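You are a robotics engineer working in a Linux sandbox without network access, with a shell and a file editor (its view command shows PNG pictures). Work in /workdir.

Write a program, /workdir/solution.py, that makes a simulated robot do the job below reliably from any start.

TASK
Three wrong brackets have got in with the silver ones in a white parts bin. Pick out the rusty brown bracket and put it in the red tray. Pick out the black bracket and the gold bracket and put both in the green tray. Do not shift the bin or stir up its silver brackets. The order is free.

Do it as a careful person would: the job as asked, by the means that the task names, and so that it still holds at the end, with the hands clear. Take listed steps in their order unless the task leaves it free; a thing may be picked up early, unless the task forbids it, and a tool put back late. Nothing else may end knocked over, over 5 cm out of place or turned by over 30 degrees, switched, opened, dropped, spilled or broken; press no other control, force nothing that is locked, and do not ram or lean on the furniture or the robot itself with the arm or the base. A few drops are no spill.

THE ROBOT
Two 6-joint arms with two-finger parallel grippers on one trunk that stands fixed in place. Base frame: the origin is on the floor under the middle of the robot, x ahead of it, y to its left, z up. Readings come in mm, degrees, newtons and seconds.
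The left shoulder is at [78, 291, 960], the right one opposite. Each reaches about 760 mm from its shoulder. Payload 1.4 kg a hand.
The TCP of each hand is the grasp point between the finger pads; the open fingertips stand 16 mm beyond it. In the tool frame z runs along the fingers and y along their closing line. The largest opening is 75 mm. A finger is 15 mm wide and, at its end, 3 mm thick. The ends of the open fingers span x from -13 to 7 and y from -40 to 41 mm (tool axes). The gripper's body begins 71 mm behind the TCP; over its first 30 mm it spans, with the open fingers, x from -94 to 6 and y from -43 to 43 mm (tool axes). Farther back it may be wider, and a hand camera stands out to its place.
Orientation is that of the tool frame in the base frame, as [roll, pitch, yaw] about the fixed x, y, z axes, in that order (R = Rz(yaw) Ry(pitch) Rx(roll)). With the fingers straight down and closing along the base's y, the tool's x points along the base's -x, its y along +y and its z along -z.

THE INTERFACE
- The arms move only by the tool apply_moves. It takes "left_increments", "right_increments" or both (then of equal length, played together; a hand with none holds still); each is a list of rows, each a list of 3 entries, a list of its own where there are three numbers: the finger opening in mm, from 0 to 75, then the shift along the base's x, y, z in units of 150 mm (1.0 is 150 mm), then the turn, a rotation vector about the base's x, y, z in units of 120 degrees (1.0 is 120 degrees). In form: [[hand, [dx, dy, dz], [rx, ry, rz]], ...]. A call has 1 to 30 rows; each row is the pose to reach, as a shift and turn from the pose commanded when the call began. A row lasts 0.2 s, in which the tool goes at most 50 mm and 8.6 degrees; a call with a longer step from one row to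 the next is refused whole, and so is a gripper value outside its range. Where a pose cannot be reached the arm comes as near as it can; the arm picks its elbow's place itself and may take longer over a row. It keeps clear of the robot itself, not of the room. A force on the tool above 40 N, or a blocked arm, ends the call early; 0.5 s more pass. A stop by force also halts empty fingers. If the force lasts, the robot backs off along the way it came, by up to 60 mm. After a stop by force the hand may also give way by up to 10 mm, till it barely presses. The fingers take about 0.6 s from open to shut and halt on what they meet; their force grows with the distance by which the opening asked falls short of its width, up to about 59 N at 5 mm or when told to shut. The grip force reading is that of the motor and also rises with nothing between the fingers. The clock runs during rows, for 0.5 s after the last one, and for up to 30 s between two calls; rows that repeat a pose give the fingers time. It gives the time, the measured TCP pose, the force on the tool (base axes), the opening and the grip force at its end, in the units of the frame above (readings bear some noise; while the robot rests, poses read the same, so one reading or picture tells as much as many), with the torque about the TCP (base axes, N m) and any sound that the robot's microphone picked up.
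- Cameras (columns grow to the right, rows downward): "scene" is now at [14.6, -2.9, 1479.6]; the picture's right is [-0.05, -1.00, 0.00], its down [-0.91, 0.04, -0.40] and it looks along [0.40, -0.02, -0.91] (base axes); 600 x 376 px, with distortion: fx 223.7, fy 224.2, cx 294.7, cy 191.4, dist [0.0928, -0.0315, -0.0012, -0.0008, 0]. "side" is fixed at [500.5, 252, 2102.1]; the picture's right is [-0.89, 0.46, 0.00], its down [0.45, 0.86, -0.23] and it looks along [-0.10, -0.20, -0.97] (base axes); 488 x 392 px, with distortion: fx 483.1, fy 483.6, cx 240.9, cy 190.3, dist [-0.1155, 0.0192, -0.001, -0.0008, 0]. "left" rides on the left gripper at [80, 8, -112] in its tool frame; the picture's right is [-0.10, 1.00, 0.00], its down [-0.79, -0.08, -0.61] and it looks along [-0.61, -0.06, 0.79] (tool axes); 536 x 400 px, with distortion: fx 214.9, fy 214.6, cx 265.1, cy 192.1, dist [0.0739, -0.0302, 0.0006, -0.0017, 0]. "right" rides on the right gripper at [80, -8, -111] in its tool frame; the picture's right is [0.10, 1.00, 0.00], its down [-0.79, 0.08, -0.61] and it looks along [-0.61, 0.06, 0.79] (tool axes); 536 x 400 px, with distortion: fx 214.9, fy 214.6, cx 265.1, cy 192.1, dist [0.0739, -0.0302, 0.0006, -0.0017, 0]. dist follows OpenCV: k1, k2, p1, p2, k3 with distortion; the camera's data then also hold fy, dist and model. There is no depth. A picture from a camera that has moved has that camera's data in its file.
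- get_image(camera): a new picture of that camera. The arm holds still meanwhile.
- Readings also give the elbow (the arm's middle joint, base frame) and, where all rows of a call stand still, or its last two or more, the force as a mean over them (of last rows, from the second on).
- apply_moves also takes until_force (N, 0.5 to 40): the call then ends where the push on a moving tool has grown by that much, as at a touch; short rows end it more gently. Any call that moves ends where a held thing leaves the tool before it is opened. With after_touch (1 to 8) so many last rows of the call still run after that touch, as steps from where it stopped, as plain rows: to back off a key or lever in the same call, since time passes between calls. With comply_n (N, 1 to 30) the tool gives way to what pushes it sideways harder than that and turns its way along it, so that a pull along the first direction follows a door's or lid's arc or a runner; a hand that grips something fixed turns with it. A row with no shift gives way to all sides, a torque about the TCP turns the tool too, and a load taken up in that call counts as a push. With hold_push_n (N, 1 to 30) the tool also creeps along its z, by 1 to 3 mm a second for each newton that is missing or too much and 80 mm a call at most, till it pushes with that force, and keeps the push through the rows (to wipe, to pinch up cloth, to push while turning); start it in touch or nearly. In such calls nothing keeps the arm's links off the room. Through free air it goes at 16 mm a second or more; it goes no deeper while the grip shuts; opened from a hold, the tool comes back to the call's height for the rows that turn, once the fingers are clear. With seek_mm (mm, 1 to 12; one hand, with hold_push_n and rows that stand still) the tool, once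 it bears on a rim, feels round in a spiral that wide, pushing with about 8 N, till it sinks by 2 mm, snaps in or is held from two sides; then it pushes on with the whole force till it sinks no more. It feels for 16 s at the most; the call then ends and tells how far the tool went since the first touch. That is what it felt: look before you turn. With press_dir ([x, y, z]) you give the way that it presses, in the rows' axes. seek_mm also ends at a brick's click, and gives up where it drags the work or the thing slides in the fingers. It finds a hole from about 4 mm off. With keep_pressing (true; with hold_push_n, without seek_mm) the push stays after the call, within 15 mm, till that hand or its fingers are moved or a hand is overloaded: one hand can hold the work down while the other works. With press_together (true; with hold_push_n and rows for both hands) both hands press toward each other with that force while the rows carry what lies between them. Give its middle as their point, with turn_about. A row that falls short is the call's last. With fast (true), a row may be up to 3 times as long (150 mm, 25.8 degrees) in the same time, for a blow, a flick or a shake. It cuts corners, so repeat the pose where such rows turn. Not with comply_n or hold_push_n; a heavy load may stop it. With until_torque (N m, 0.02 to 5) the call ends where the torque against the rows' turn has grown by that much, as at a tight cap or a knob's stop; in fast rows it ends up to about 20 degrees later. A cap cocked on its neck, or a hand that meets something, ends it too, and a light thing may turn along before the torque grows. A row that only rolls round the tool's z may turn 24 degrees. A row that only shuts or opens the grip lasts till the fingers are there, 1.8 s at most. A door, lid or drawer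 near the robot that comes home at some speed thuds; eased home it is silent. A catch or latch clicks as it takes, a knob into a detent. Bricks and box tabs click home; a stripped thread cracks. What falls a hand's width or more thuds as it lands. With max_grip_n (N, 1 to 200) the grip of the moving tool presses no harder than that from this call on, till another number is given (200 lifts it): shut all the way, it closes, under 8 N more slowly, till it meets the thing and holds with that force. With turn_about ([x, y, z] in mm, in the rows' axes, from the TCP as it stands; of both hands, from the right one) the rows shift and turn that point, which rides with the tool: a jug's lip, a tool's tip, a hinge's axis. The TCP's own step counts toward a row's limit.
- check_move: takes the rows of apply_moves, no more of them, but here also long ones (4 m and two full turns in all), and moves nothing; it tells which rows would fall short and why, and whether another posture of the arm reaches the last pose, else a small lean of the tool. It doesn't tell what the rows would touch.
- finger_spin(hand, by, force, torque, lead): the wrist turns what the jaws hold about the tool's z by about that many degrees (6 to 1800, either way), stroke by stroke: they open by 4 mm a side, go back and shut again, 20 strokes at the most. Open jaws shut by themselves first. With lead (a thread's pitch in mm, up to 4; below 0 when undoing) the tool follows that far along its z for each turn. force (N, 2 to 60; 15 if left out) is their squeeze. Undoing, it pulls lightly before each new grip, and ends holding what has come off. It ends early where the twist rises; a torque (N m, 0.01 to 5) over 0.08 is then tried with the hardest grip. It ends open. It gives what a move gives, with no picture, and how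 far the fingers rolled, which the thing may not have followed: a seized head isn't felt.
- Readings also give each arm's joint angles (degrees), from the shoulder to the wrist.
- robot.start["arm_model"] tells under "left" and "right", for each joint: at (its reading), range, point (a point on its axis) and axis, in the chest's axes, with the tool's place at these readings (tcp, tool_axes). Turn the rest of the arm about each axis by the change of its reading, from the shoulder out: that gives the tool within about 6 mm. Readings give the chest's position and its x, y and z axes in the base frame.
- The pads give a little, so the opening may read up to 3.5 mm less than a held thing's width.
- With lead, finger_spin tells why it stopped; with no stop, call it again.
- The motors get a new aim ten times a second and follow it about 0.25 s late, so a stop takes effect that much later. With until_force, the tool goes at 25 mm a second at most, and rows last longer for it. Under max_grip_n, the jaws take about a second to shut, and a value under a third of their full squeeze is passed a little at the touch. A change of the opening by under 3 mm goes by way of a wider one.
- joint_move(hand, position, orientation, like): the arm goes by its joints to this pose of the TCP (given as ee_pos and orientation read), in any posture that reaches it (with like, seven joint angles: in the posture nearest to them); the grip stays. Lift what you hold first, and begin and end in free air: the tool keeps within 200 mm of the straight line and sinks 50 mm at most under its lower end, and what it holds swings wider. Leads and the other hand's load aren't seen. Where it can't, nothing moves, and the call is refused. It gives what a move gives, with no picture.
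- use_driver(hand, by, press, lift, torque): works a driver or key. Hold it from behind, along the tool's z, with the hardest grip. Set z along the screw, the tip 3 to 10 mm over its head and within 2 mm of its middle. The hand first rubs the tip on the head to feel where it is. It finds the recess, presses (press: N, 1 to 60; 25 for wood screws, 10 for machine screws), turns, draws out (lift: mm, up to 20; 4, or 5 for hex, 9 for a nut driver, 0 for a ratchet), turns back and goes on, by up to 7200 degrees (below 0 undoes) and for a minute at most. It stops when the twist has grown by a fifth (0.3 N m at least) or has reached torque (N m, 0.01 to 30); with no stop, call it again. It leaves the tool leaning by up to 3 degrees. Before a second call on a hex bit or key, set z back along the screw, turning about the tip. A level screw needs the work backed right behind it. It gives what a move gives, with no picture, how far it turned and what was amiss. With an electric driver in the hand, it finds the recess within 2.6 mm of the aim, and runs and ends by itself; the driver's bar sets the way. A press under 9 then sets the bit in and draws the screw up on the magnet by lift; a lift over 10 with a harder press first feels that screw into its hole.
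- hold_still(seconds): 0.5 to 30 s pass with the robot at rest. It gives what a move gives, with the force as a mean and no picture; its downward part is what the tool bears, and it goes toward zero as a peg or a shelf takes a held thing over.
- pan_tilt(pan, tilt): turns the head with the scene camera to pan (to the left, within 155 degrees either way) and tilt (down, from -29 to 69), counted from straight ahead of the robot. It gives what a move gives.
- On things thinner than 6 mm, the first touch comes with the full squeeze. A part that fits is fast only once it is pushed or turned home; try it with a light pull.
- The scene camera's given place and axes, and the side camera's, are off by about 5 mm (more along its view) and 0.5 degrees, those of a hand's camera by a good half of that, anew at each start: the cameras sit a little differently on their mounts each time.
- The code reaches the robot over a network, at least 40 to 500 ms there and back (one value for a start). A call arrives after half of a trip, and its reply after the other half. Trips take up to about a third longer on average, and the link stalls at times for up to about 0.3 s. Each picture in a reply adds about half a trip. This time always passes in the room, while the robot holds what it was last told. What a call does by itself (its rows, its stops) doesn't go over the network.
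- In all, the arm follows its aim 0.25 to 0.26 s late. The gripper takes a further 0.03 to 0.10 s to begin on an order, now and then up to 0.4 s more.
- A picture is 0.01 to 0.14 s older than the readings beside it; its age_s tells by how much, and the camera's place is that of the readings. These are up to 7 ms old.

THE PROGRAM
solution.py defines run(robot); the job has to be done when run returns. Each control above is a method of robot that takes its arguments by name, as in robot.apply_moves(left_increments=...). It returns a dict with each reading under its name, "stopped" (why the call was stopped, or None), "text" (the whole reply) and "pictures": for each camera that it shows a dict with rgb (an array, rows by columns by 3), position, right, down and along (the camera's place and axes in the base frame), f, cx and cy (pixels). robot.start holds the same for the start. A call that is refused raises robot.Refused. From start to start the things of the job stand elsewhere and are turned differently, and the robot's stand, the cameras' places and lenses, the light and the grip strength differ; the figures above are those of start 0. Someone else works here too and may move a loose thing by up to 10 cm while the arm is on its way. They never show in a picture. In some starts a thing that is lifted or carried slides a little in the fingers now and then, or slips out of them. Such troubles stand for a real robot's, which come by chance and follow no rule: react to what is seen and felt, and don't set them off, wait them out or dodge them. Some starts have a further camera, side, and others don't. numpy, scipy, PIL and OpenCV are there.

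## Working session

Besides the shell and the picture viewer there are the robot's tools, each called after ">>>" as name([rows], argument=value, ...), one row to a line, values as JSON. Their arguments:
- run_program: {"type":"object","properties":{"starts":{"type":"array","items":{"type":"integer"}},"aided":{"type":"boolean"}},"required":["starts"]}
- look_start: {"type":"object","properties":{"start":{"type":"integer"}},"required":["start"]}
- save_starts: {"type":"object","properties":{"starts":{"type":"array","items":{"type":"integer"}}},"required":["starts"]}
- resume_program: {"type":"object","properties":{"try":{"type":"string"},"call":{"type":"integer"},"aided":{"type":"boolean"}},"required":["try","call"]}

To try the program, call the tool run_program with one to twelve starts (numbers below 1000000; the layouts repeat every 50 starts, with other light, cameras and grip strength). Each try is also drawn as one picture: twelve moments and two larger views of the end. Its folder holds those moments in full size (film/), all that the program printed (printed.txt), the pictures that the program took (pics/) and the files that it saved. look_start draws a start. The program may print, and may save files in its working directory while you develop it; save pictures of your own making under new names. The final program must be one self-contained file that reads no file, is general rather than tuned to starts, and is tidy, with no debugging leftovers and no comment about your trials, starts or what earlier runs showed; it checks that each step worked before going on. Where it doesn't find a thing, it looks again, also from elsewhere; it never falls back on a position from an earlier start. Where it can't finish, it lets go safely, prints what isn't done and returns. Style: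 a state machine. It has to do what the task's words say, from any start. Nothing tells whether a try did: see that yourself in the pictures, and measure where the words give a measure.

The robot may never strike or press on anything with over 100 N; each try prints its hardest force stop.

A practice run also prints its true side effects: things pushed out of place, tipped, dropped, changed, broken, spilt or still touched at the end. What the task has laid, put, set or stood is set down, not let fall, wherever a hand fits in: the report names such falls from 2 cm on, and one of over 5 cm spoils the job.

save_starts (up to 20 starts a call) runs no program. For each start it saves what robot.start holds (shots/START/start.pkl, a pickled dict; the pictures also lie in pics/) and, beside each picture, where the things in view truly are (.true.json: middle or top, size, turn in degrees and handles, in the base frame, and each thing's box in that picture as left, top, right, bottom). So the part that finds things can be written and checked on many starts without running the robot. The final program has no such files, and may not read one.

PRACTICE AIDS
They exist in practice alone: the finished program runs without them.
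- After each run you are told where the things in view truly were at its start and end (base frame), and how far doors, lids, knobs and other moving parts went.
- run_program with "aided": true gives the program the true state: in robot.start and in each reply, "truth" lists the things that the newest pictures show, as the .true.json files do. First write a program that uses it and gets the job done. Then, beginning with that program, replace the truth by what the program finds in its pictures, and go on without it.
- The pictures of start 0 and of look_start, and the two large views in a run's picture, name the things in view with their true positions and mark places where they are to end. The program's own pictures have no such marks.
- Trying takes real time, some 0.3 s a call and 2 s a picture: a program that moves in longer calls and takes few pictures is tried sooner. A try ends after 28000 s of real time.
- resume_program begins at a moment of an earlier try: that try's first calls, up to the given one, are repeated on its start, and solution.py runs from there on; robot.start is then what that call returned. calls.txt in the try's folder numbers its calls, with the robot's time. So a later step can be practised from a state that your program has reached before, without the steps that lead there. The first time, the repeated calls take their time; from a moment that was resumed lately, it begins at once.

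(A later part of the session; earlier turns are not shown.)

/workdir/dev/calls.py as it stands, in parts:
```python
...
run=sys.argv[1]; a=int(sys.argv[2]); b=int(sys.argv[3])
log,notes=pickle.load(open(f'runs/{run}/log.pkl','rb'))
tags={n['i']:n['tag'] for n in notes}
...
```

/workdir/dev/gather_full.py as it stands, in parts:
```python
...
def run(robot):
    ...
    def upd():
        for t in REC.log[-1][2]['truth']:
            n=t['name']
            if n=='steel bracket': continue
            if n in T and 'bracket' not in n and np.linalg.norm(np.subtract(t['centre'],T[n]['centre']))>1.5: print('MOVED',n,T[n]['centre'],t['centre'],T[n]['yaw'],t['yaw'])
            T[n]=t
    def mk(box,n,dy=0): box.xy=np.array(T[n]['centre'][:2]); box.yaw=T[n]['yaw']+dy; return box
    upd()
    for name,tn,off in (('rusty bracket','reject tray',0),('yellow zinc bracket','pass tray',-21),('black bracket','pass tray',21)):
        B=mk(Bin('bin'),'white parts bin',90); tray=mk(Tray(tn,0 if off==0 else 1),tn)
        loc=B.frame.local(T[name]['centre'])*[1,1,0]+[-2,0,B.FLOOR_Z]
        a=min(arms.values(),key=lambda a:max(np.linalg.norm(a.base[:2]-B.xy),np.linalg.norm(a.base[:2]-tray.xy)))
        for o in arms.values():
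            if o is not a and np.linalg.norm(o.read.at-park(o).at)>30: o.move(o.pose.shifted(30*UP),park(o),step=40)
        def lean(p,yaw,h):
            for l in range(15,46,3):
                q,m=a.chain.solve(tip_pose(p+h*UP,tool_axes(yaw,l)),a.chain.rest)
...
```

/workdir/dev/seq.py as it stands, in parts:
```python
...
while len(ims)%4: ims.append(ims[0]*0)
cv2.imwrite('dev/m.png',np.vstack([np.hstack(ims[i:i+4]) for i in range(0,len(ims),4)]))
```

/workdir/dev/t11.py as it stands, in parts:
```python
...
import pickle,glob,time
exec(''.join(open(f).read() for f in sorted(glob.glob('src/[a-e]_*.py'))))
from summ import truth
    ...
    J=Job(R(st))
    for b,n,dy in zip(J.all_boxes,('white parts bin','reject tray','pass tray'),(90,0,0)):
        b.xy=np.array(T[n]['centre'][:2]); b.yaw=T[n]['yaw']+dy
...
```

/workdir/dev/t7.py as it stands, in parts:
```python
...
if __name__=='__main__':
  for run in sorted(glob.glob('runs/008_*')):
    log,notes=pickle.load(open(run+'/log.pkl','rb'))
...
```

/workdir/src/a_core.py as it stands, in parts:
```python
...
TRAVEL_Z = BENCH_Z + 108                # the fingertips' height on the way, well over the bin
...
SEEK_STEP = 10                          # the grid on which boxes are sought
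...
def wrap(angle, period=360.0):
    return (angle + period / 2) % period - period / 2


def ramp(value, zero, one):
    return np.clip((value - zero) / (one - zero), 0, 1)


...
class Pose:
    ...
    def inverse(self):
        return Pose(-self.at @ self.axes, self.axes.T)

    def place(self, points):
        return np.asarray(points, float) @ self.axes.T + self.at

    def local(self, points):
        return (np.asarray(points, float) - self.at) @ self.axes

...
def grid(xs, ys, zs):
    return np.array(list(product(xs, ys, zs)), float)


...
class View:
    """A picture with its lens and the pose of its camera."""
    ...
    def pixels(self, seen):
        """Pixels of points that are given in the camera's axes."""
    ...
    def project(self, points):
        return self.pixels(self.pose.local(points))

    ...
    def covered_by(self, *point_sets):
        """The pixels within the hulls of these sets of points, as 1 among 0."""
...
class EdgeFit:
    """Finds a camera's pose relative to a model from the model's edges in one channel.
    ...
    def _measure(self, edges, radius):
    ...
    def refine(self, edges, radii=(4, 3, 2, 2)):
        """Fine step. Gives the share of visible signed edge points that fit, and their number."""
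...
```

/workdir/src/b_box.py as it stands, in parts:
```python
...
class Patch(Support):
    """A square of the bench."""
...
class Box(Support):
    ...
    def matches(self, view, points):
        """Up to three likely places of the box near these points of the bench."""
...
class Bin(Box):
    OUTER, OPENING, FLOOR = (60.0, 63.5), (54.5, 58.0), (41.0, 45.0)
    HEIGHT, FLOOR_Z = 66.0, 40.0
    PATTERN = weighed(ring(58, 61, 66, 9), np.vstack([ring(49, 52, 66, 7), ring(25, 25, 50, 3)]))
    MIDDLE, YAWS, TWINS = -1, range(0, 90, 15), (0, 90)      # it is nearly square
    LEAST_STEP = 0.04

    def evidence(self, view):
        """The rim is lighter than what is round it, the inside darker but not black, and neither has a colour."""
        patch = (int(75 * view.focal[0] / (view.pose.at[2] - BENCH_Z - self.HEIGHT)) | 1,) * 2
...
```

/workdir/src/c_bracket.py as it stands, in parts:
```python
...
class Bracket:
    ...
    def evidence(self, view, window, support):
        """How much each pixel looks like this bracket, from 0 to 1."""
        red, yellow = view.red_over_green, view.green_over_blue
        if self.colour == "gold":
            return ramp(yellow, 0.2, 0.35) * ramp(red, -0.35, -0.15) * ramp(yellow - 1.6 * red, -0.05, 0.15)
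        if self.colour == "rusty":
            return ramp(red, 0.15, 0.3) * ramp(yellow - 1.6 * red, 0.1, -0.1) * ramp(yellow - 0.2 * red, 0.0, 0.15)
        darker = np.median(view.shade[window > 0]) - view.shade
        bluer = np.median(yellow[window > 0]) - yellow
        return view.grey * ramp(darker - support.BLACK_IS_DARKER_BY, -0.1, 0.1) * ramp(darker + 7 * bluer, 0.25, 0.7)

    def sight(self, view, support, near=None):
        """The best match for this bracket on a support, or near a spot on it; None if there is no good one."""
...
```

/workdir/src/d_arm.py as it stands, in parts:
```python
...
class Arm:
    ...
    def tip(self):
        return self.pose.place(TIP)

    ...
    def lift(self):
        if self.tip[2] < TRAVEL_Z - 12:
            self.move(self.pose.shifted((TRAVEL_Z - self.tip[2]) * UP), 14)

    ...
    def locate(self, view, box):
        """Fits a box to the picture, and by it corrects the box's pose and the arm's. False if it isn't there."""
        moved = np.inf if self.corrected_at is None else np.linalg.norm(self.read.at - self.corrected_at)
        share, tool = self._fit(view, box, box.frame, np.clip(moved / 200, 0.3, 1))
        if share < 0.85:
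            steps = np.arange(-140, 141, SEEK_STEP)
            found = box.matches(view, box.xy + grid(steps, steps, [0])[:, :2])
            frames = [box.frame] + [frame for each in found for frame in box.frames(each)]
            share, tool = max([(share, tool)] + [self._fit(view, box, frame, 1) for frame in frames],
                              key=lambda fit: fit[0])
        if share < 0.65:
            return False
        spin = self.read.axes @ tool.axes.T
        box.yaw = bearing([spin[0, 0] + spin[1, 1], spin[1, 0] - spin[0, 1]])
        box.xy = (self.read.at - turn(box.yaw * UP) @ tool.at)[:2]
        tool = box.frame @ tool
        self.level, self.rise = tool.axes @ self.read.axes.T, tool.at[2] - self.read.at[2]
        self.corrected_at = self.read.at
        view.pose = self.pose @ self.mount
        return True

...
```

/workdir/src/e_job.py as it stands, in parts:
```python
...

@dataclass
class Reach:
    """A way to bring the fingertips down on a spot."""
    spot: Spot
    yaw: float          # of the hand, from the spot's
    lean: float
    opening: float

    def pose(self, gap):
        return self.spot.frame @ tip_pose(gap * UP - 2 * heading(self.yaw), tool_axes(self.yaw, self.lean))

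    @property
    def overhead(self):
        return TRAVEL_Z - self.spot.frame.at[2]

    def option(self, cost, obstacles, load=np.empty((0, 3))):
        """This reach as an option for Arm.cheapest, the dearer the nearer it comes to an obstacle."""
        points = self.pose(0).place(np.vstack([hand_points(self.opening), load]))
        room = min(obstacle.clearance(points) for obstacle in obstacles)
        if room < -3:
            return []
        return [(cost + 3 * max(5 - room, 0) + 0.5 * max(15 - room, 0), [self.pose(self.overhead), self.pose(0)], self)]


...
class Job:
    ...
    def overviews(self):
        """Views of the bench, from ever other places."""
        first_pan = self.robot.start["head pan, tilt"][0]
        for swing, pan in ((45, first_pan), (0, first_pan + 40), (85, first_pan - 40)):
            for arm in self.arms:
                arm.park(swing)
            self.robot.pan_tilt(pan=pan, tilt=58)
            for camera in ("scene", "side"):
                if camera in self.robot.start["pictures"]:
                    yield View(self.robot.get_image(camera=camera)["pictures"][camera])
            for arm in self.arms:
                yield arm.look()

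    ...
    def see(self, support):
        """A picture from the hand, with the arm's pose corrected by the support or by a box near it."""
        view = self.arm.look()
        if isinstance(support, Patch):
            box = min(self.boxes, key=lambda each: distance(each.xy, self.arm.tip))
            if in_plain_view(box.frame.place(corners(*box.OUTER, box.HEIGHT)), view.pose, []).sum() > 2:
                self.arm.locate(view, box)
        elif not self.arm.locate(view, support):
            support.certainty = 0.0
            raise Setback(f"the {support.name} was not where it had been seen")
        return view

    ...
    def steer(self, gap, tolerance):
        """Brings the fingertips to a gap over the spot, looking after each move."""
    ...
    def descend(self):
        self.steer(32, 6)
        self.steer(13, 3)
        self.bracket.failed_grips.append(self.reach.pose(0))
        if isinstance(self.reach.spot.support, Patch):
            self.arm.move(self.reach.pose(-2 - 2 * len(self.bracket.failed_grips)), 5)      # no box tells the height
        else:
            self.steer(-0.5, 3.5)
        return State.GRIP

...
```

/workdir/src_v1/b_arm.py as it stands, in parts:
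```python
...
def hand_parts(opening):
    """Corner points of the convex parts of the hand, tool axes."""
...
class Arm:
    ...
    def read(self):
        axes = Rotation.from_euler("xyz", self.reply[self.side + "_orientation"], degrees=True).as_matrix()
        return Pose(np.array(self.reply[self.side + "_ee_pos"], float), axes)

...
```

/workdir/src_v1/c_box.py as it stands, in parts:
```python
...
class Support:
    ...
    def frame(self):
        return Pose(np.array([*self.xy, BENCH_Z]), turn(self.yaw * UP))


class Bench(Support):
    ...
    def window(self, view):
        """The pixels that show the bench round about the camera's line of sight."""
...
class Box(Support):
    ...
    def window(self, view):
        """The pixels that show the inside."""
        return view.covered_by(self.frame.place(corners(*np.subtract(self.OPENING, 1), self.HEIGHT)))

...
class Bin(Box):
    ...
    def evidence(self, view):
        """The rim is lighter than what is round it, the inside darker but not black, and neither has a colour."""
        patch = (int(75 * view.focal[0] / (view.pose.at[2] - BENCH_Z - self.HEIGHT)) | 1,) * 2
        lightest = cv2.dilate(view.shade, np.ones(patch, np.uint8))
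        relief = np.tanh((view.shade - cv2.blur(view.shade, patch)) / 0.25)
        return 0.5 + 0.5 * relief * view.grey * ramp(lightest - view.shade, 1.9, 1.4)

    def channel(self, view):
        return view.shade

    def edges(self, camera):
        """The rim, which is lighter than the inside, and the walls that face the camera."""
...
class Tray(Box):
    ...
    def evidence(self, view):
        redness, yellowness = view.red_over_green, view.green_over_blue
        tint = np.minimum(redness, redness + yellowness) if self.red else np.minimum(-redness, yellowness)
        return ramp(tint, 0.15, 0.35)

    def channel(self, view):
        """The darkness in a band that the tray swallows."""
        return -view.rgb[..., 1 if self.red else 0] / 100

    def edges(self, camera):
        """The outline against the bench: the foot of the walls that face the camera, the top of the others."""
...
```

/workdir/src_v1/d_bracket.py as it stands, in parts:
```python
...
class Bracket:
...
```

```bash
cd /workdir && cat > dev/data.py <<'E'
import pickle,sys,glob,time
exec(''.join(open(f).read() for f in sorted(glob.glob('src/[a-e]_*.py'))))
np.set_printoptions(suppress=True,precision=1,linewidth=200)
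def load(run): return pickle.load(open(f'runs/{run}/log.pkl','rb'))
def mkbox(name,xy,yaw,boxes=()):
    b=Bin('bin') if name=='bin' else Patch(xy,[mkbox(*x) for x in boxes]) if name=='bench' else Tray('green' if name in('pass tray','green tray') else 'red')
    b.xy,b.yaw=xy,yaw; return b
def noteview(log,n):
    v=View(log[n['i']][2]['pictures'][n['side']]); tool=Pose(*n['pose']); v.pose=tool@Pose(*n['mount'])
    v.clear-=cv2.dilate(v.covered_by(*map(tool.place,hand_parts(n['width']))),np.ones((3,3),np.uint8))
    return v,mkbox(*n['box'])
def sightview(log,s):
    v=View(log[s['i']][2]['pictures'][s['side']]); tool=Pose(*s['tool']); v.pose=Pose(*s['pose'])
    v.clear-=cv2.dilate(v.covered_by(*map(tool.place,hand_parts(s['width']))),np.ones((3,3),np.uint8))
    return v,mkbox(*s['support'],s['boxes'])
NAMES={'rusty':'rusty bracket','gold':'yellow zinc bracket','black':'black bracket'}
def tile(ims,w,path='dev/m.png'):
    ims=list(ims)
    while len(ims)%w: ims.append(ims[0]*0)
    cv2.imwrite(path,np.vstack([np.hstack(ims[i:i+w]) for i in range(0,len(ims),w)]))
def big(v,k=3,gain=1.0): return cv2.resize(np.clip(v.rgb[...,::-1]*gain,0,255).astype(np.uint8),None,fx=k,fy=k,interpolation=cv2.INTER_CUBIC)
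def dots(im,px,k,col,r=1):
    for p in px: cv2.circle(im,tuple(np.round((p+0.5)*k-0.5).astype(int).tolist()),r,col,-1)
def crop(im,c,w,h):
    x=int(np.clip(c[0]-w/2,0,im.shape[1]-w)); y=int(np.clip(c[1]-h/2,0,im.shape[0]-h)); return im[y:y+h,x:x+w].copy()
def drawfit(v,b,k=3):
    cam=b.frame.inverse()@v.pose; f=EdgeFit(v,b.channel(v),cam,cam.at,[1e-3]*6,b.LEAST_STEP); e=b.edges(cam)
    marks,normals,vis,found=f._measure(e,2); px=v.pixels(cam.local(e[:,:3])); miss=np.abs(((px-marks)*normals).sum(1))
    im=big(v,k,1.3); good=found&(miss<1)
    dots(im,px[good],k,(0,255,0)); dots(im,px[vis&~good&(e[:,6]!=0)],k,(0,0,255),2); dots(im,px[vis&~good&(e[:,6]==0)],k,(255,255,0))
    return im,px.mean(0)*k
E
cat > dev/t12.py <<'E'
from data import *
log,N,S=load('012_start0'); ims=[]
for i in (18,42):
    n=[n for n in N if n['i']==i][0]; v,b=noteview(log,n); im,c=drawfit(v,b); ims.append(crop(im,c,900,640))
s=[s for s in S if s['i']==35][0]; v,b=sightview(log,s); k=Bracket('gold',None); w=b.window(v); ev=k.evidence(v,w,b)
c=v.project(b.frame.place([0,0,40.]))*6
ims.append(crop(big(v,6),c,900,640)); ims.append(crop(cv2.resize(np.dstack([ev*255]*3).astype(np.uint8),None,fx=6,fy=6),c,900,640))
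tile(ims,2)
E
PYTHONPATH=dev python dev/t12.py; grep -n "SETBACK" -B8 runs/012_start28/trace.txt | cut -c1-220
```

```text
71- 66    locate bin True [0.97] box [303.5, 332.2] 41.8 tip [-24.1, 1.1, 69.0] lvl [-1.6, 0.6] 1.7 J [-2.9, -12.3, 131.6, 47.9, 101.2, 37.0] F [3.1, 1.6, 1.6]
72- 66    sight black bin True (np.float64(0.92), False, [-24.8, -0.1], -0.4)
73- 66 DESCEND black left w 25.0
74- 68    locate bin True [0.92] box [303.7, 331.9] 41.7 tip [-27.4, -0.4, 32.0] lvl [-1.4, 0.5] 1.9 J [-2.6, -9.1, 138.0, 38.5, 100.6, 37.3] F [0.1, 1.1, 1.3]
75- 68    sight black bin True (np.float64(0.91), False, [-24.8, -0.6], 0.6)
76- 70    locate bin True [0.9] box [303.5, 332.4] 41.8 tip [-27.0, 0.0, 11.8] lvl [-1.5, 0.5] 1.7 J [-2.6, -6.1, 140.6, 33.4, 100.8, 37.3] F [0.1, 0.0, 2.1]
77- 70    sight black bin True (np.float64(0.78), False, [-13.7, -0.8], 178.5)
78- 72    locate bin True [0.84, 0.8, 0.8, 0.92, 0.23, 0.08, 0.16, 0.03] box [303.1, 332.1] 132.3 tip [-0.1, 28.8, -5.0] lvl [-3.3, 1.2] -3.4 J [-2.4, -4.6, 142.6, 30.0, 100.8, 37.5] F [-1.9, 0.4, 4.2]
79: 72 SETBACK the hand didn't get down to its goalTraceback (most recent call last):
  File "/workdir/dev/t12.py", line 1, in <module>
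    from data import *
  File "/workdir/dev/data.py", line 2, in <module>
    exec(''.join(open(f).read() for f in sorted(glob.glob('src/[a-e]_*.py'))))
    ~~~~^^^^^^^^^^^^^^^^^^^^^^^^^^^^^^^^^^^^^^^^^^^^^^^^^^^^^^^^^^^^^^^^^^^^^^
  File "<string>", line 13, in <module>
ModuleNotFoundError: No module named 'cv2'
```

View /workdir/dev/m.png

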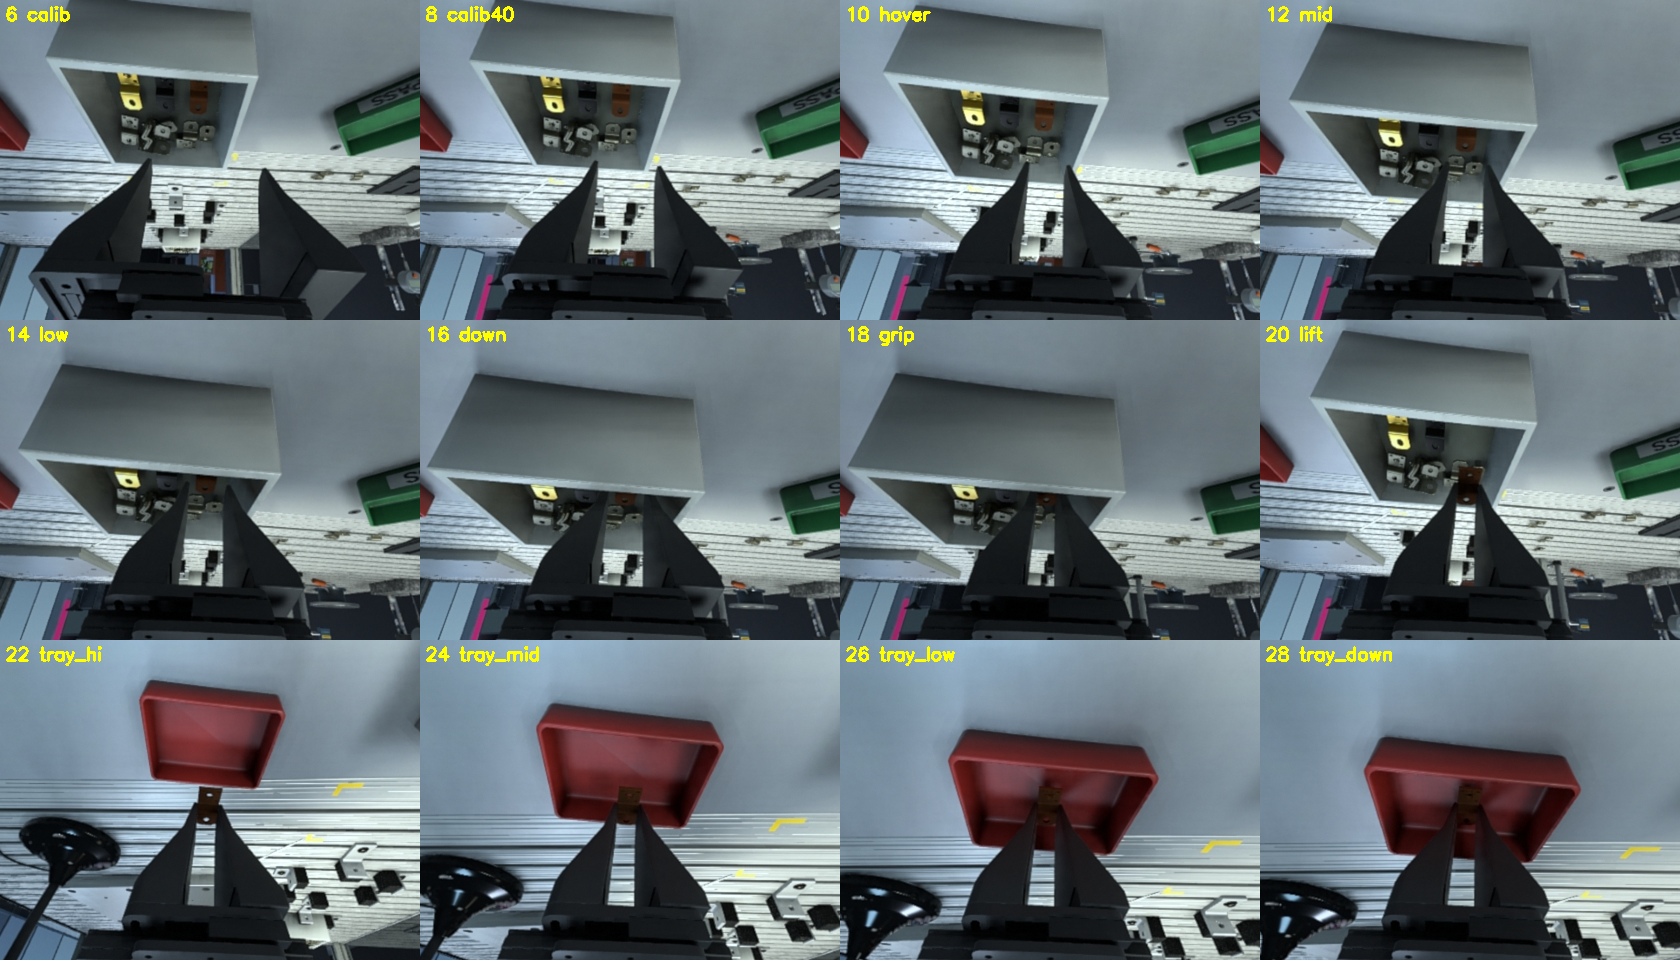

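```bash
cd /workdir && python dev/t12.py
```

```text
(no output)
```

View /workdir/dev/m.png

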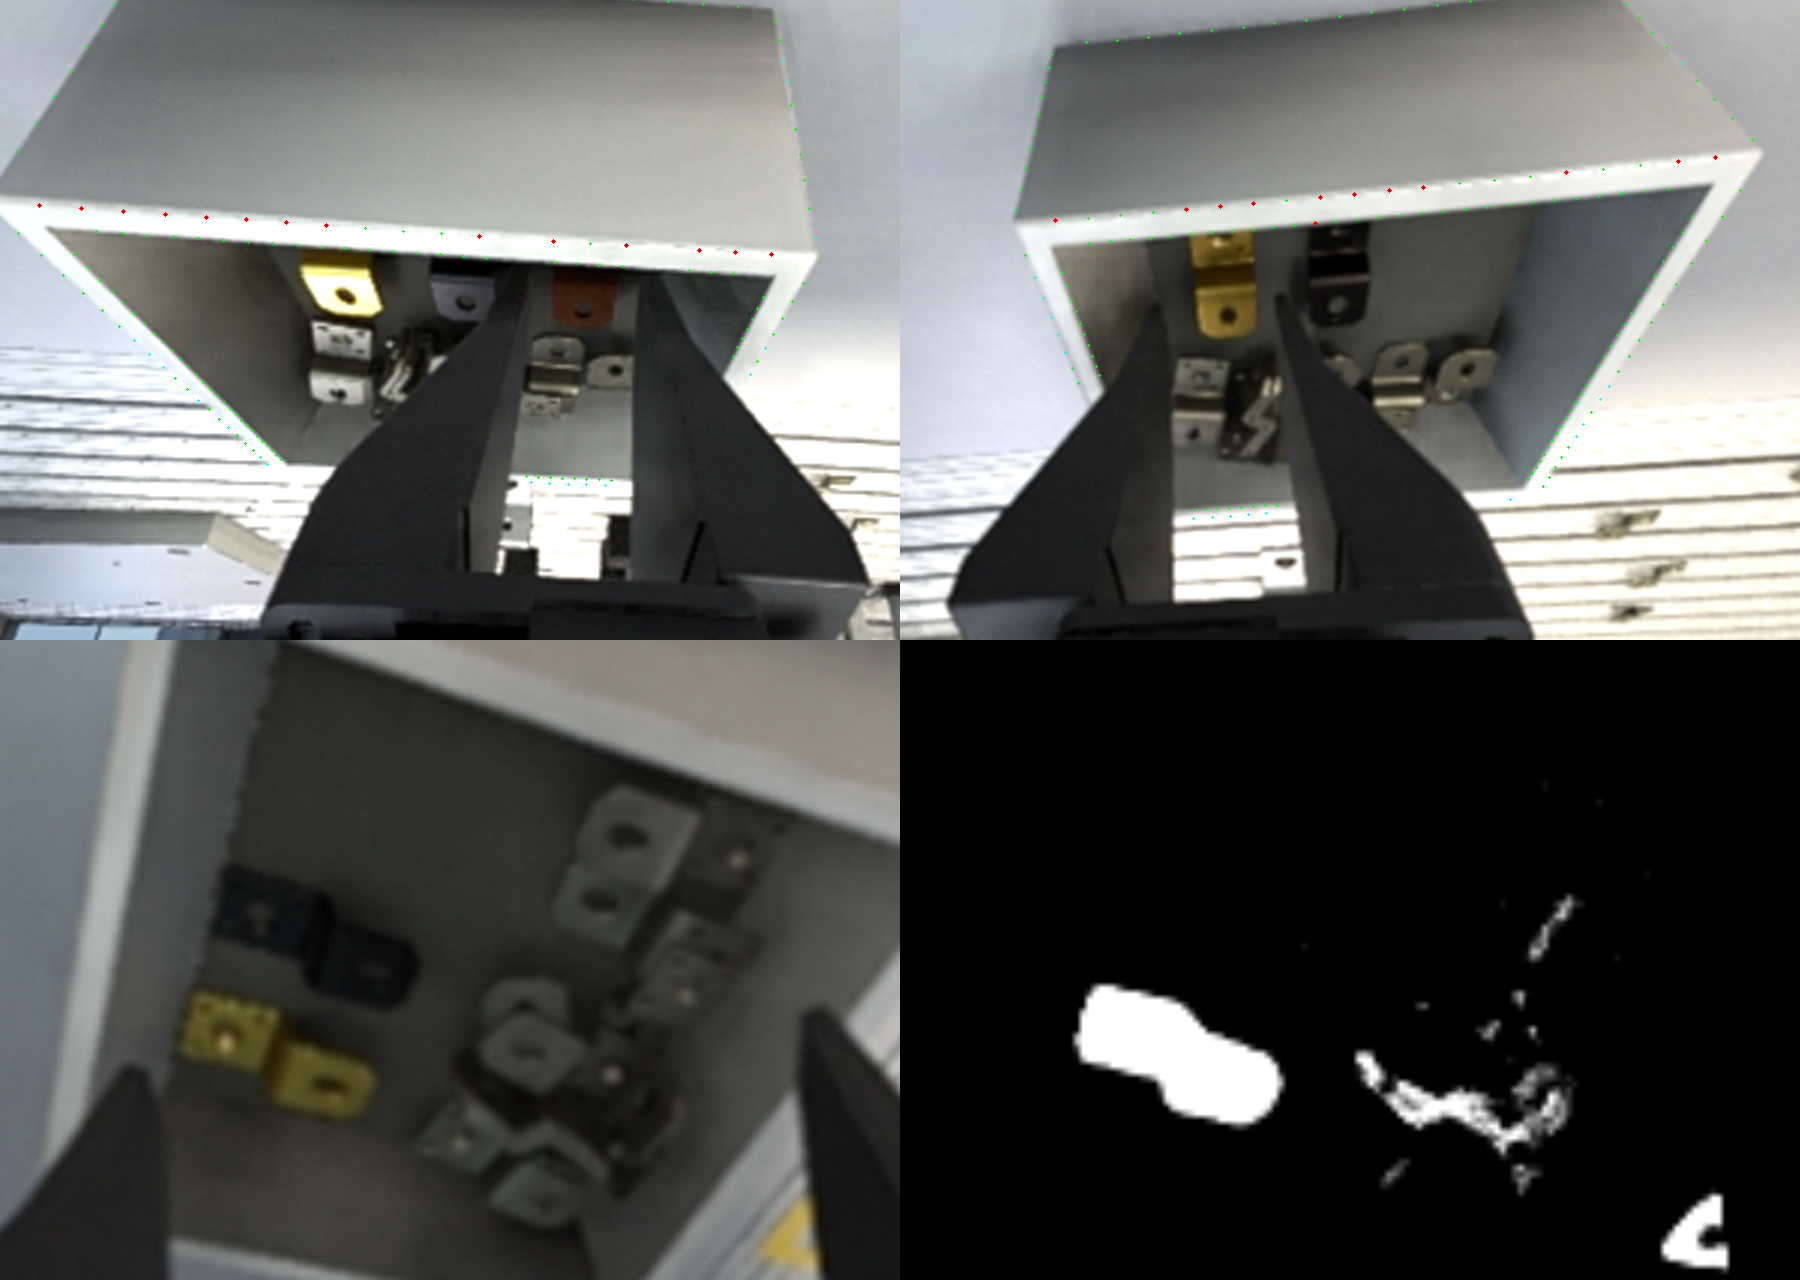

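```bash
cd /workdir && cat > dev/t13.py <<'E'
from data import *
V=[]
for run in sorted(glob.glob('runs/008_*')):
    log,N=pickle.load(open(run+'/log.pkl','rb'))
    for n in N:
        if n['box'][0]=='bin' and n['tag'] in('hover','low','down') and n.get('ok') and run[-2:] not in('10',):
            v,b=noteview(log,n); V.append((n['tag'],v,b))
print(len(V))
for outer,opening in (((60,63.5),(54.5,58)),((60.4,63.5),(54.5,58)),((60.4,63.9),(54.5,58)),((60.7,64.2),(54.5,58)),((60.2,63.7),(54.2,57.7)),((60,63.5),(54,57.5)),((60,63.5),(54,58)),((60,63.7),(53.8,57.6))):
    Bin.OUTER,Bin.OPENING=outer,opening; res={}
    for tag,v,b in V:
        cam=b.frame.inverse()@v.pose; f=EdgeFit(v,v.shade,cam,cam.at,[3,3,2,1,1,1],b.LEAST_STEP); sh,c=f.refine(b.edges(cam),(3,2,2))
        res.setdefault(tag,[]).append((sh,*f.change[:3]))
    print(outer,opening,{k:(np.mean(r,0)[0].round(3).item(),np.min(r,0)[0].round(2).item(),np.mean(r,0)[1:].round(1).tolist()) for k,r in res.items()})
E
python dev/t13.py
```

```text
84
(60, 63.5) (54.5, 58) {'hover': (0.921, 0.84, [0.0, -0.0, -0.0]), 'low': (0.852, 0.77, [-0.0, 0.0, -0.0]), 'down': (0.815, 0.71, [-0.0, -0.0, -0.0])}
(60.4, 63.5) (54.5, 58) {'hover': (0.965, 0.87, [-0.0, -0.3, 0.5]), 'low': (0.904, 0.82, [-0.0, -0.2, 0.5]), 'down': (0.858, 0.79, [0.1, -0.1, 0.5])}
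(60.4, 63.9) (54.5, 58) {'hover': (0.918, 0.78, [-0.4, -0.2, 0.9]), 'low': (0.847, 0.7, [-0.4, -0.1, 0.7]), 'down': (0.802, 0.57, [-0.2, -0.1, 0.6])}
(60.7, 64.2) (54.5, 58) {'hover': (0.806, 0.64, [-0.8, -0.2, 1.6]), 'low': (0.795, 0.58, [-0.7, -0.1, 1.2]), 'down': (0.798, 0.55, [-0.4, 0.1, 1.0])}
(60.2, 63.7) (54.2, 57.7) {'hover': (0.863, 0.71, [0.2, -0.3, 0.9]), 'low': (0.808, 0.65, [0.2, -0.2, 0.8]), 'down': (0.793, 0.49, [0.4, -0.1, 0.6])}
(60, 63.5) (54, 57.5) {'hover': (0.85, 0.72, [0.7, -0.4, 0.6]), 'low': (0.8, 0.63, [0.7, -0.2, 0.7]), 'down': (0.792, 0.52, [0.8, -0.2, 0.6])}
(60, 63.5) (54, 58) {'hover': (0.981, 0.91, [0.7, -0.2, 0.6]), 'low': (0.925, 0.83, [0.5, -0.2, 0.6]), 'down': (0.877, 0.82, [0.6, -0.1, 0.6])}
(60, 63.7) (53.8, 57.6) {'hover': (0.825, 0.68, [0.8, -0.3, 1.1]), 'low': (0.789, 0.64, [0.6, -0.2, 1.0]), 'down': (0.792, 0.56, [0.8, -0.2, 0.9])}
```

```bash
cd /workdir && sed -i 's/^for outer,opening in .*/for outer,opening in (((60,63.5),(54,58)),((60,63.5),(53.7,58)),((60,63.5),(54,58.3)),((60,63.5),(53.7,58.3)),((60,63.5),(54,58.6)),((60,63.7),(54,58.5)),((60,63.3),(54,58)),((60,63.5),(53.4,58)),((60,63.5),(54.3,58.5))):/' dev/t13.py && python dev/t13.py
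```

```text
84
(60, 63.5) (54, 58) {'hover': (0.981, 0.91, [0.7, -0.2, 0.6]), 'low': (0.925, 0.83, [0.5, -0.2, 0.6]), 'down': (0.877, 0.82, [0.6, -0.1, 0.6])}
(60, 63.5) (53.7, 58) {'hover': (0.972, 0.93, [1.0, -0.3, 1.0]), 'low': (0.933, 0.83, [0.8, -0.3, 0.9]), 'down': (0.911, 0.83, [0.8, -0.2, 0.9])}
(60, 63.5) (54, 58.3) {'hover': (0.987, 0.92, [0.6, -0.1, 0.7]), 'low': (0.939, 0.84, [0.5, -0.1, 0.6]), 'down': (0.894, 0.82, [0.5, -0.1, 0.7])}
(60, 63.5) (53.7, 58.3) {'hover': (0.988, 0.93, [0.9, -0.2, 1.0]), 'low': (0.958, 0.84, [0.7, -0.2, 0.9]), 'down': (0.935, 0.83, [0.7, -0.2, 0.9])}
(60, 63.5) (54, 58.6) {'hover': (0.988, 0.91, [0.6, 0.0, 0.9]), 'low': (0.944, 0.83, [0.5, -0.1, 0.7]), 'down': (0.899, 0.79, [0.4, -0.0, 0.8])}
(60, 63.7) (54, 58.5) {'hover': (0.986, 0.91, [0.4, 0.0, 1.0]), 'low': (0.94, 0.83, [0.3, -0.1, 0.8]), 'down': (0.891, 0.82, [0.2, -0.1, 0.8])}
(60, 63.3) (54, 58) {'hover': (0.986, 0.91, [0.8, -0.3, 0.4]), 'low': (0.933, 0.82, [0.7, -0.2, 0.5]), 'down': (0.893, 0.81, [0.8, -0.2, 0.5])}
(60, 63.5) (53.4, 58) {'hover': (0.944, 0.88, [1.2, -0.5, 1.3]), 'low': (0.925, 0.78, [1.0, -0.4, 1.1]), 'down': (0.904, 0.81, [1.0, -0.3, 1.1])}
(60, 63.5) (54.3, 58.5) {'hover': (0.972, 0.89, [0.3, 0.1, 0.5]), 'low': (0.907, 0.82, [0.3, -0.1, 0.5]), 'down': (0.843, 0.74, [0.2, -0.0, 0.5])}
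```

```bash
cd /workdir && python - <<'E'
p='src/b_box.py'; s=open(p).read()
s=s.replace("(60.0, 63.5), (54.5, 58.0), (41.0, 45.0)","(60.0, 63.5), (53.8, 58.4), (41.0, 45.0)")
open(p,'w').write(s)
p='src/c_bracket.py'; s=open(p).read()
s=s.replace('''        if self.colour == "gold":
            return ramp(yellow, 0.2, 0.35) * ramp(red, -0.35, -0.15) * ramp(yellow - 1.6 * red, -0.05, 0.15)
        if self.colour == "rusty":
            return ramp(red, 0.15, 0.3) * ramp(yellow - 1.6 * red, 0.1, -0.1) * ramp(yellow - 0.2 * red, 0.0, 0.15)
''','''        if self.colour == "gold":
            hue = ramp(red, -0.35, -0.15) * ramp(yellow - 1.6 * red, -0.05, 0.15)
            return hue * without_fringe(yellow * hue, 0.2, 0.35)
        if self.colour == "rusty":
            hue = ramp(yellow - 1.6 * red, 0.1, -0.1) * ramp(yellow - 0.2 * red, 0.0, 0.15)
            return hue * without_fringe(red * hue, 0.15, 0.3)
''')
s=s.replace('''@dataclass
class Spot:''','''def without_fringe(tint, faint, plain):
    """How plainly each pixel shows a tint, leaving out what bleeds from stronger ones next to it."""
    strongest = cv2.dilate(cv2.GaussianBlur(tint, (0, 0), 1), np.ones((7, 7), np.uint8))
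    return ramp(tint, faint, plain) * ramp(tint / np.maximum(strongest, faint), FR0, FR1)
FR0,FR1=0.4,0.7


@dataclass
class Spot:''')
open(p,'w').write(s)
p='src/d_arm.py'; s=open(p).read()
s=s.replace('''        if share < 0.85:
            steps = np.arange(-140, 141, SEEK_STEP)
            found = box.matches(view, box.xy + grid(steps, steps, [0])[:, :2])
''','''        if share < 0.85:
            steps = np.arange(-140, 141, SEEK_STEP)
            found = box.matches(view, box.xy + grid(steps, steps, [0])[:, :2]) if self.is_high else []
''')
s=s.replace('''    @property
    def width(self):''','''    @property
    def is_high(self):
        return self.tip[2] > TRAVEL_Z - 15

    @property
    def width(self):''')
s=s.replace("        if self.tip[2] < TRAVEL_Z - 12:\n","        if not self.is_high:\n")
open(p,'w').write(s)
p='src/e_job.py'; s=open(p).read()
s=s.replace("            support.certainty = 0.0\n","            support.certainty = 0.0 if self.arm.is_high else 1.0\n")
s=s.replace("self.steer(-0.5, 3.5)","self.steer(0, 3.5)")
open(p,'w').write(s)
E
cat > dev/t14.py <<'E'
from data import *
import data
Bracket.LEAST_CONTRAST=0
Y={'rusty':27,'gold':-27,'black':0}
items=[]
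for run in sys.argv[1:]:
    log,N,S=load(run); seen=set()
    for s in S:
        if s['near'] is None and (s['colour'],s['support'][0]) not in seen:
            seen.add((s['colour'],s['support'][0])); v,b=sightview(log,s); items.append((run,s,v,b))
for fr in ((-1,-0.5),(0.3,0.6),(0.4,0.7),(0.5,0.75),(0.55,0.85)):
    data.FR0,data.FR1=fr; print(fr)
    for run,s,v,b in items:
        o=''
        for c in ('rusty','gold','black')[:3 if fr[0]<0 else 2]:
            m=Bracket(c,None).sight(v,b); there=(c not in s['done'] and b.name=='bin')
            o+=' | %s %s '%(c,'+' if there else '-')+('%.2f %d %s %4.0f'%(m.contrast,m.whole,m.xy-([-24,Y[c]] if there else 0),wrap(m.yaw,180)) if m else 'none')
        if b.name=='bin' and s['colour']!='rusty' or fr[0] in(-1,.5): print(run[4:],s['i'],b.name[:5],o)
E
python dev/t14.py 012_start0 012_start10 012_start28
```

```text
(-1, -0.5)
start0 9 bin  | rusty + 0.85 1 [-0.3 -0.4]   -2 | gold + 0.71 1 [0.1 0.1]    2 | black + 0.53 0 [70.2 63. ]   58
start0 31 red t  | rusty - 0.96 1 [-0.1 -0.8]    7 | gold - none | black - none
start0 35 bin  | rusty - none | gold + 0.58 1 [ 0.1 -2.2]    1 | black + 0.76 1 [-0.7  0. ]   -1
start0 113 green  | rusty - none | gold - 0.94 1 [-20.7   0.3]   46 | black - none
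start0 116 bin  | rusty - none | gold - 0.33 1 [ 24.6 -23.5]  -63 | black + 0.77 1 [-1.8  1.5]   -0
start10 10 bin  | rusty + 0.95 0 [-1. -0.]   -0 | gold + 0.93 0 [1.7 0.1]   -1 | black + 0.76 0 [ 1.5 -0.6]   -4
start10 35 red t  | rusty - 0.98 1 [0.4 7.3]   77 | gold - none | black - none
start10 39 bin  | rusty - none | gold + 0.69 0 [ 2.2 -1.3]   -3 | black + 0.78 0 [0.3 0. ]    1
start10 66 green  | rusty - none | gold - 0.96 1 [21.5  2. ]   -1 | black - none
start10 69 bin  | rusty - none | gold - 0.23 1 [ 11.4 -14.9]   -4 | black + 0.77 0 [ 2.8 -0. ]    2
start10 94 green  | rusty - none | gold - 0.92 1 [21.5  2.7]   -1 | black - 0.70 1 [-14.5  -0.4]    8
start28 10 bin  | rusty + 0.96 1 [-0.9  0.3]    1 | gold + 0.68 1 [-0.  -0.4]   -3 | black + 0.79 1 [-0.9  0.2]   -0
start28 32 red t  | rusty - 0.96 1 [ 0.6 -1.4]   -7 | gold - none | black - none
start28 35 bin  | rusty - none | gold + 0.95 1 [ 0.2 -0.6]   -1 | black + 0.89 1 [-0.8 -0.6]    1
start28 60 green  | rusty - none | gold - 0.95 0 [-23.1  -0.2]   17 | black - none
start28 63 bin  | rusty - none | gold - 0.30 1 [ 47.7 -21. ]   32 | black + 0.90 1 [-1.3 -0.5]   -1
start28 99 green  | rusty - none | gold - 0.94 0 [-15.7   1. ]   21 | black - 0.63 1 [22.6 -1.1]   13
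(0.3, 0.6)
start0 35 bin  | rusty - none | gold + 0.65 1 [ 0.2 -0.4]   -8
start0 116 bin  | rusty - none | gold - 0.33 1 [ 24.7 -23.6]  -64
start10 39 bin  | rusty - none | gold + 0.61 0 [ 1.8 -0.4]    1
start10 69 bin  | rusty - none | gold - 0.23 1 [ 11.4 -14.9]   -4
start28 35 bin  | rusty - none | gold + 0.87 1 [ 1.1 -0.7]   -1
start28 63 bin  | rusty - none | gold - 0.30 1 [ 47.7 -21. ]   32
(0.4, 0.7)
start0 35 bin  | rusty - none | gold + 0.63 1 [ 0.2 -0.1]   -2
start0 116 bin  | rusty - none | gold - 0.33 1 [ 24.6 -23.6]  -64
start10 39 bin  | rusty - none | gold + 0.73 0 [-13.    1.8]  -21
start10 69 bin  | rusty - none | gold - 0.23 1 [ 11.4 -14.9]   -4
start28 35 bin  | rusty - none | gold + 0.82 1 [ 1.2 -0.5]   -0
start28 63 bin  | rusty - none | gold - 0.30 1 [ 47.7 -21. ]   32
(0.5, 0.75)
start0 9 bin  | rusty + 0.86 1 [-0.3 -0.7]   -3 | gold + 0.56 1 [ 4.  -0.9]   33
start0 31 red t  | rusty - 0.95 1 [-0.4 -0.9]    7 | gold - none
start0 35 bin  | rusty - none | gold + 0.61 1 [ 0.3 -0.1]    1
start0 113 green  | rusty - none | gold - 0.70 1 [-20.2   0.8]   46
start0 116 bin  | rusty - none | gold - 0.32 1 [ 24.6 -23.6]  -64
start10 10 bin  | rusty + 0.94 0 [-1.4 -0.4]   -0 | gold + 0.81 0 [1.8 0.1]   -0
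start10 35 red t  | rusty - 0.96 1 [0.2 7. ]   76 | gold - none
start10 39 bin  | rusty - none | gold + 0.75 0 [-13.    1.8]  -21
start10 66 green  | rusty - none | gold - 0.84 1 [22.6  2. ]   -3
start10 69 bin  | rusty - none | gold - 0.23 1 [ 11.4 -15. ]   -4
start10 94 green  | rusty - none | gold - 0.74 1 [21.5  2.9]   -3
start28 10 bin  | rusty + 0.96 1 [-0.8  0.4]   -0 | gold + 0.55 1 [0.1 1.4]   -1
start28 32 red t  | rusty - 0.93 1 [ 1.4 -1.5]   -7 | gold - none
start28 35 bin  | rusty - none | gold + 0.75 1 [ 1.2 -0.6]   -0
start28 60 green  | rusty - none | gold - 0.79 0 [-22.4  -0.1]   17
start28 63 bin  | rusty - none | gold - 0.30 1 [ 47.7 -21. ]   32
start28 99 green  | rusty - none | gold - 0.80 0 [-15.2   0.9]   21
(0.55, 0.85)
start0 35 bin  | rusty - none | gold + 0.50 1 [0.2 0.7]    0
start0 116 bin  | rusty - none | gold - 0.32 1 [ 24.6 -23.5]  -64
start10 39 bin  | rusty - none | gold + 0.70 0 [-13.    1.7]  -20
start10 69 bin  | rusty - none | gold - 0.22 1 [ 11.2 -14.9]   -6
start28 35 bin  | rusty - none | gold + 0.67 1 [ 1.3 -0.6]   -0
start28 63 bin  | rusty - none | gold - 0.29 1 [ 36.8 -32.2]   57
```

```bash
cd /workdir && sed -i 's/^FR0,FR1=.*/FR0,FR1=-1,-0.5/' src/c_bracket.py && cat > dev/t15.py <<'E'
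from data import *
ims=[]
for a in sys.argv[1:]:
    run,i=a.split(':'); log,N,S=load(run)
    s=[s for s in S if s['i']==int(i)][0]; v,b=sightview(log,s); w=b.window(v)*v.clear
    c=v.project(b.frame.place([0,0,b.FLOOR_Z]))*3
    ims.append(crop(big(v,3,1.5),c,450,420))
    ev=np.dstack([Bracket(k,None).evidence(v,w,b)*(0.4+0.6*w) for k in ('black','gold','rusty')])
    ims.append(crop(cv2.resize((ev*255).astype(np.uint8),None,fx=3,fy=3),c,450,420))
tile(ims,4)
E
python dev/t15.py 012_start0:9 012_start0:116 012_start10:10 012_start10:39 012_start28:10 012_start28:35 012_start10:94 012_start28:99
```

```text
(no output)
```

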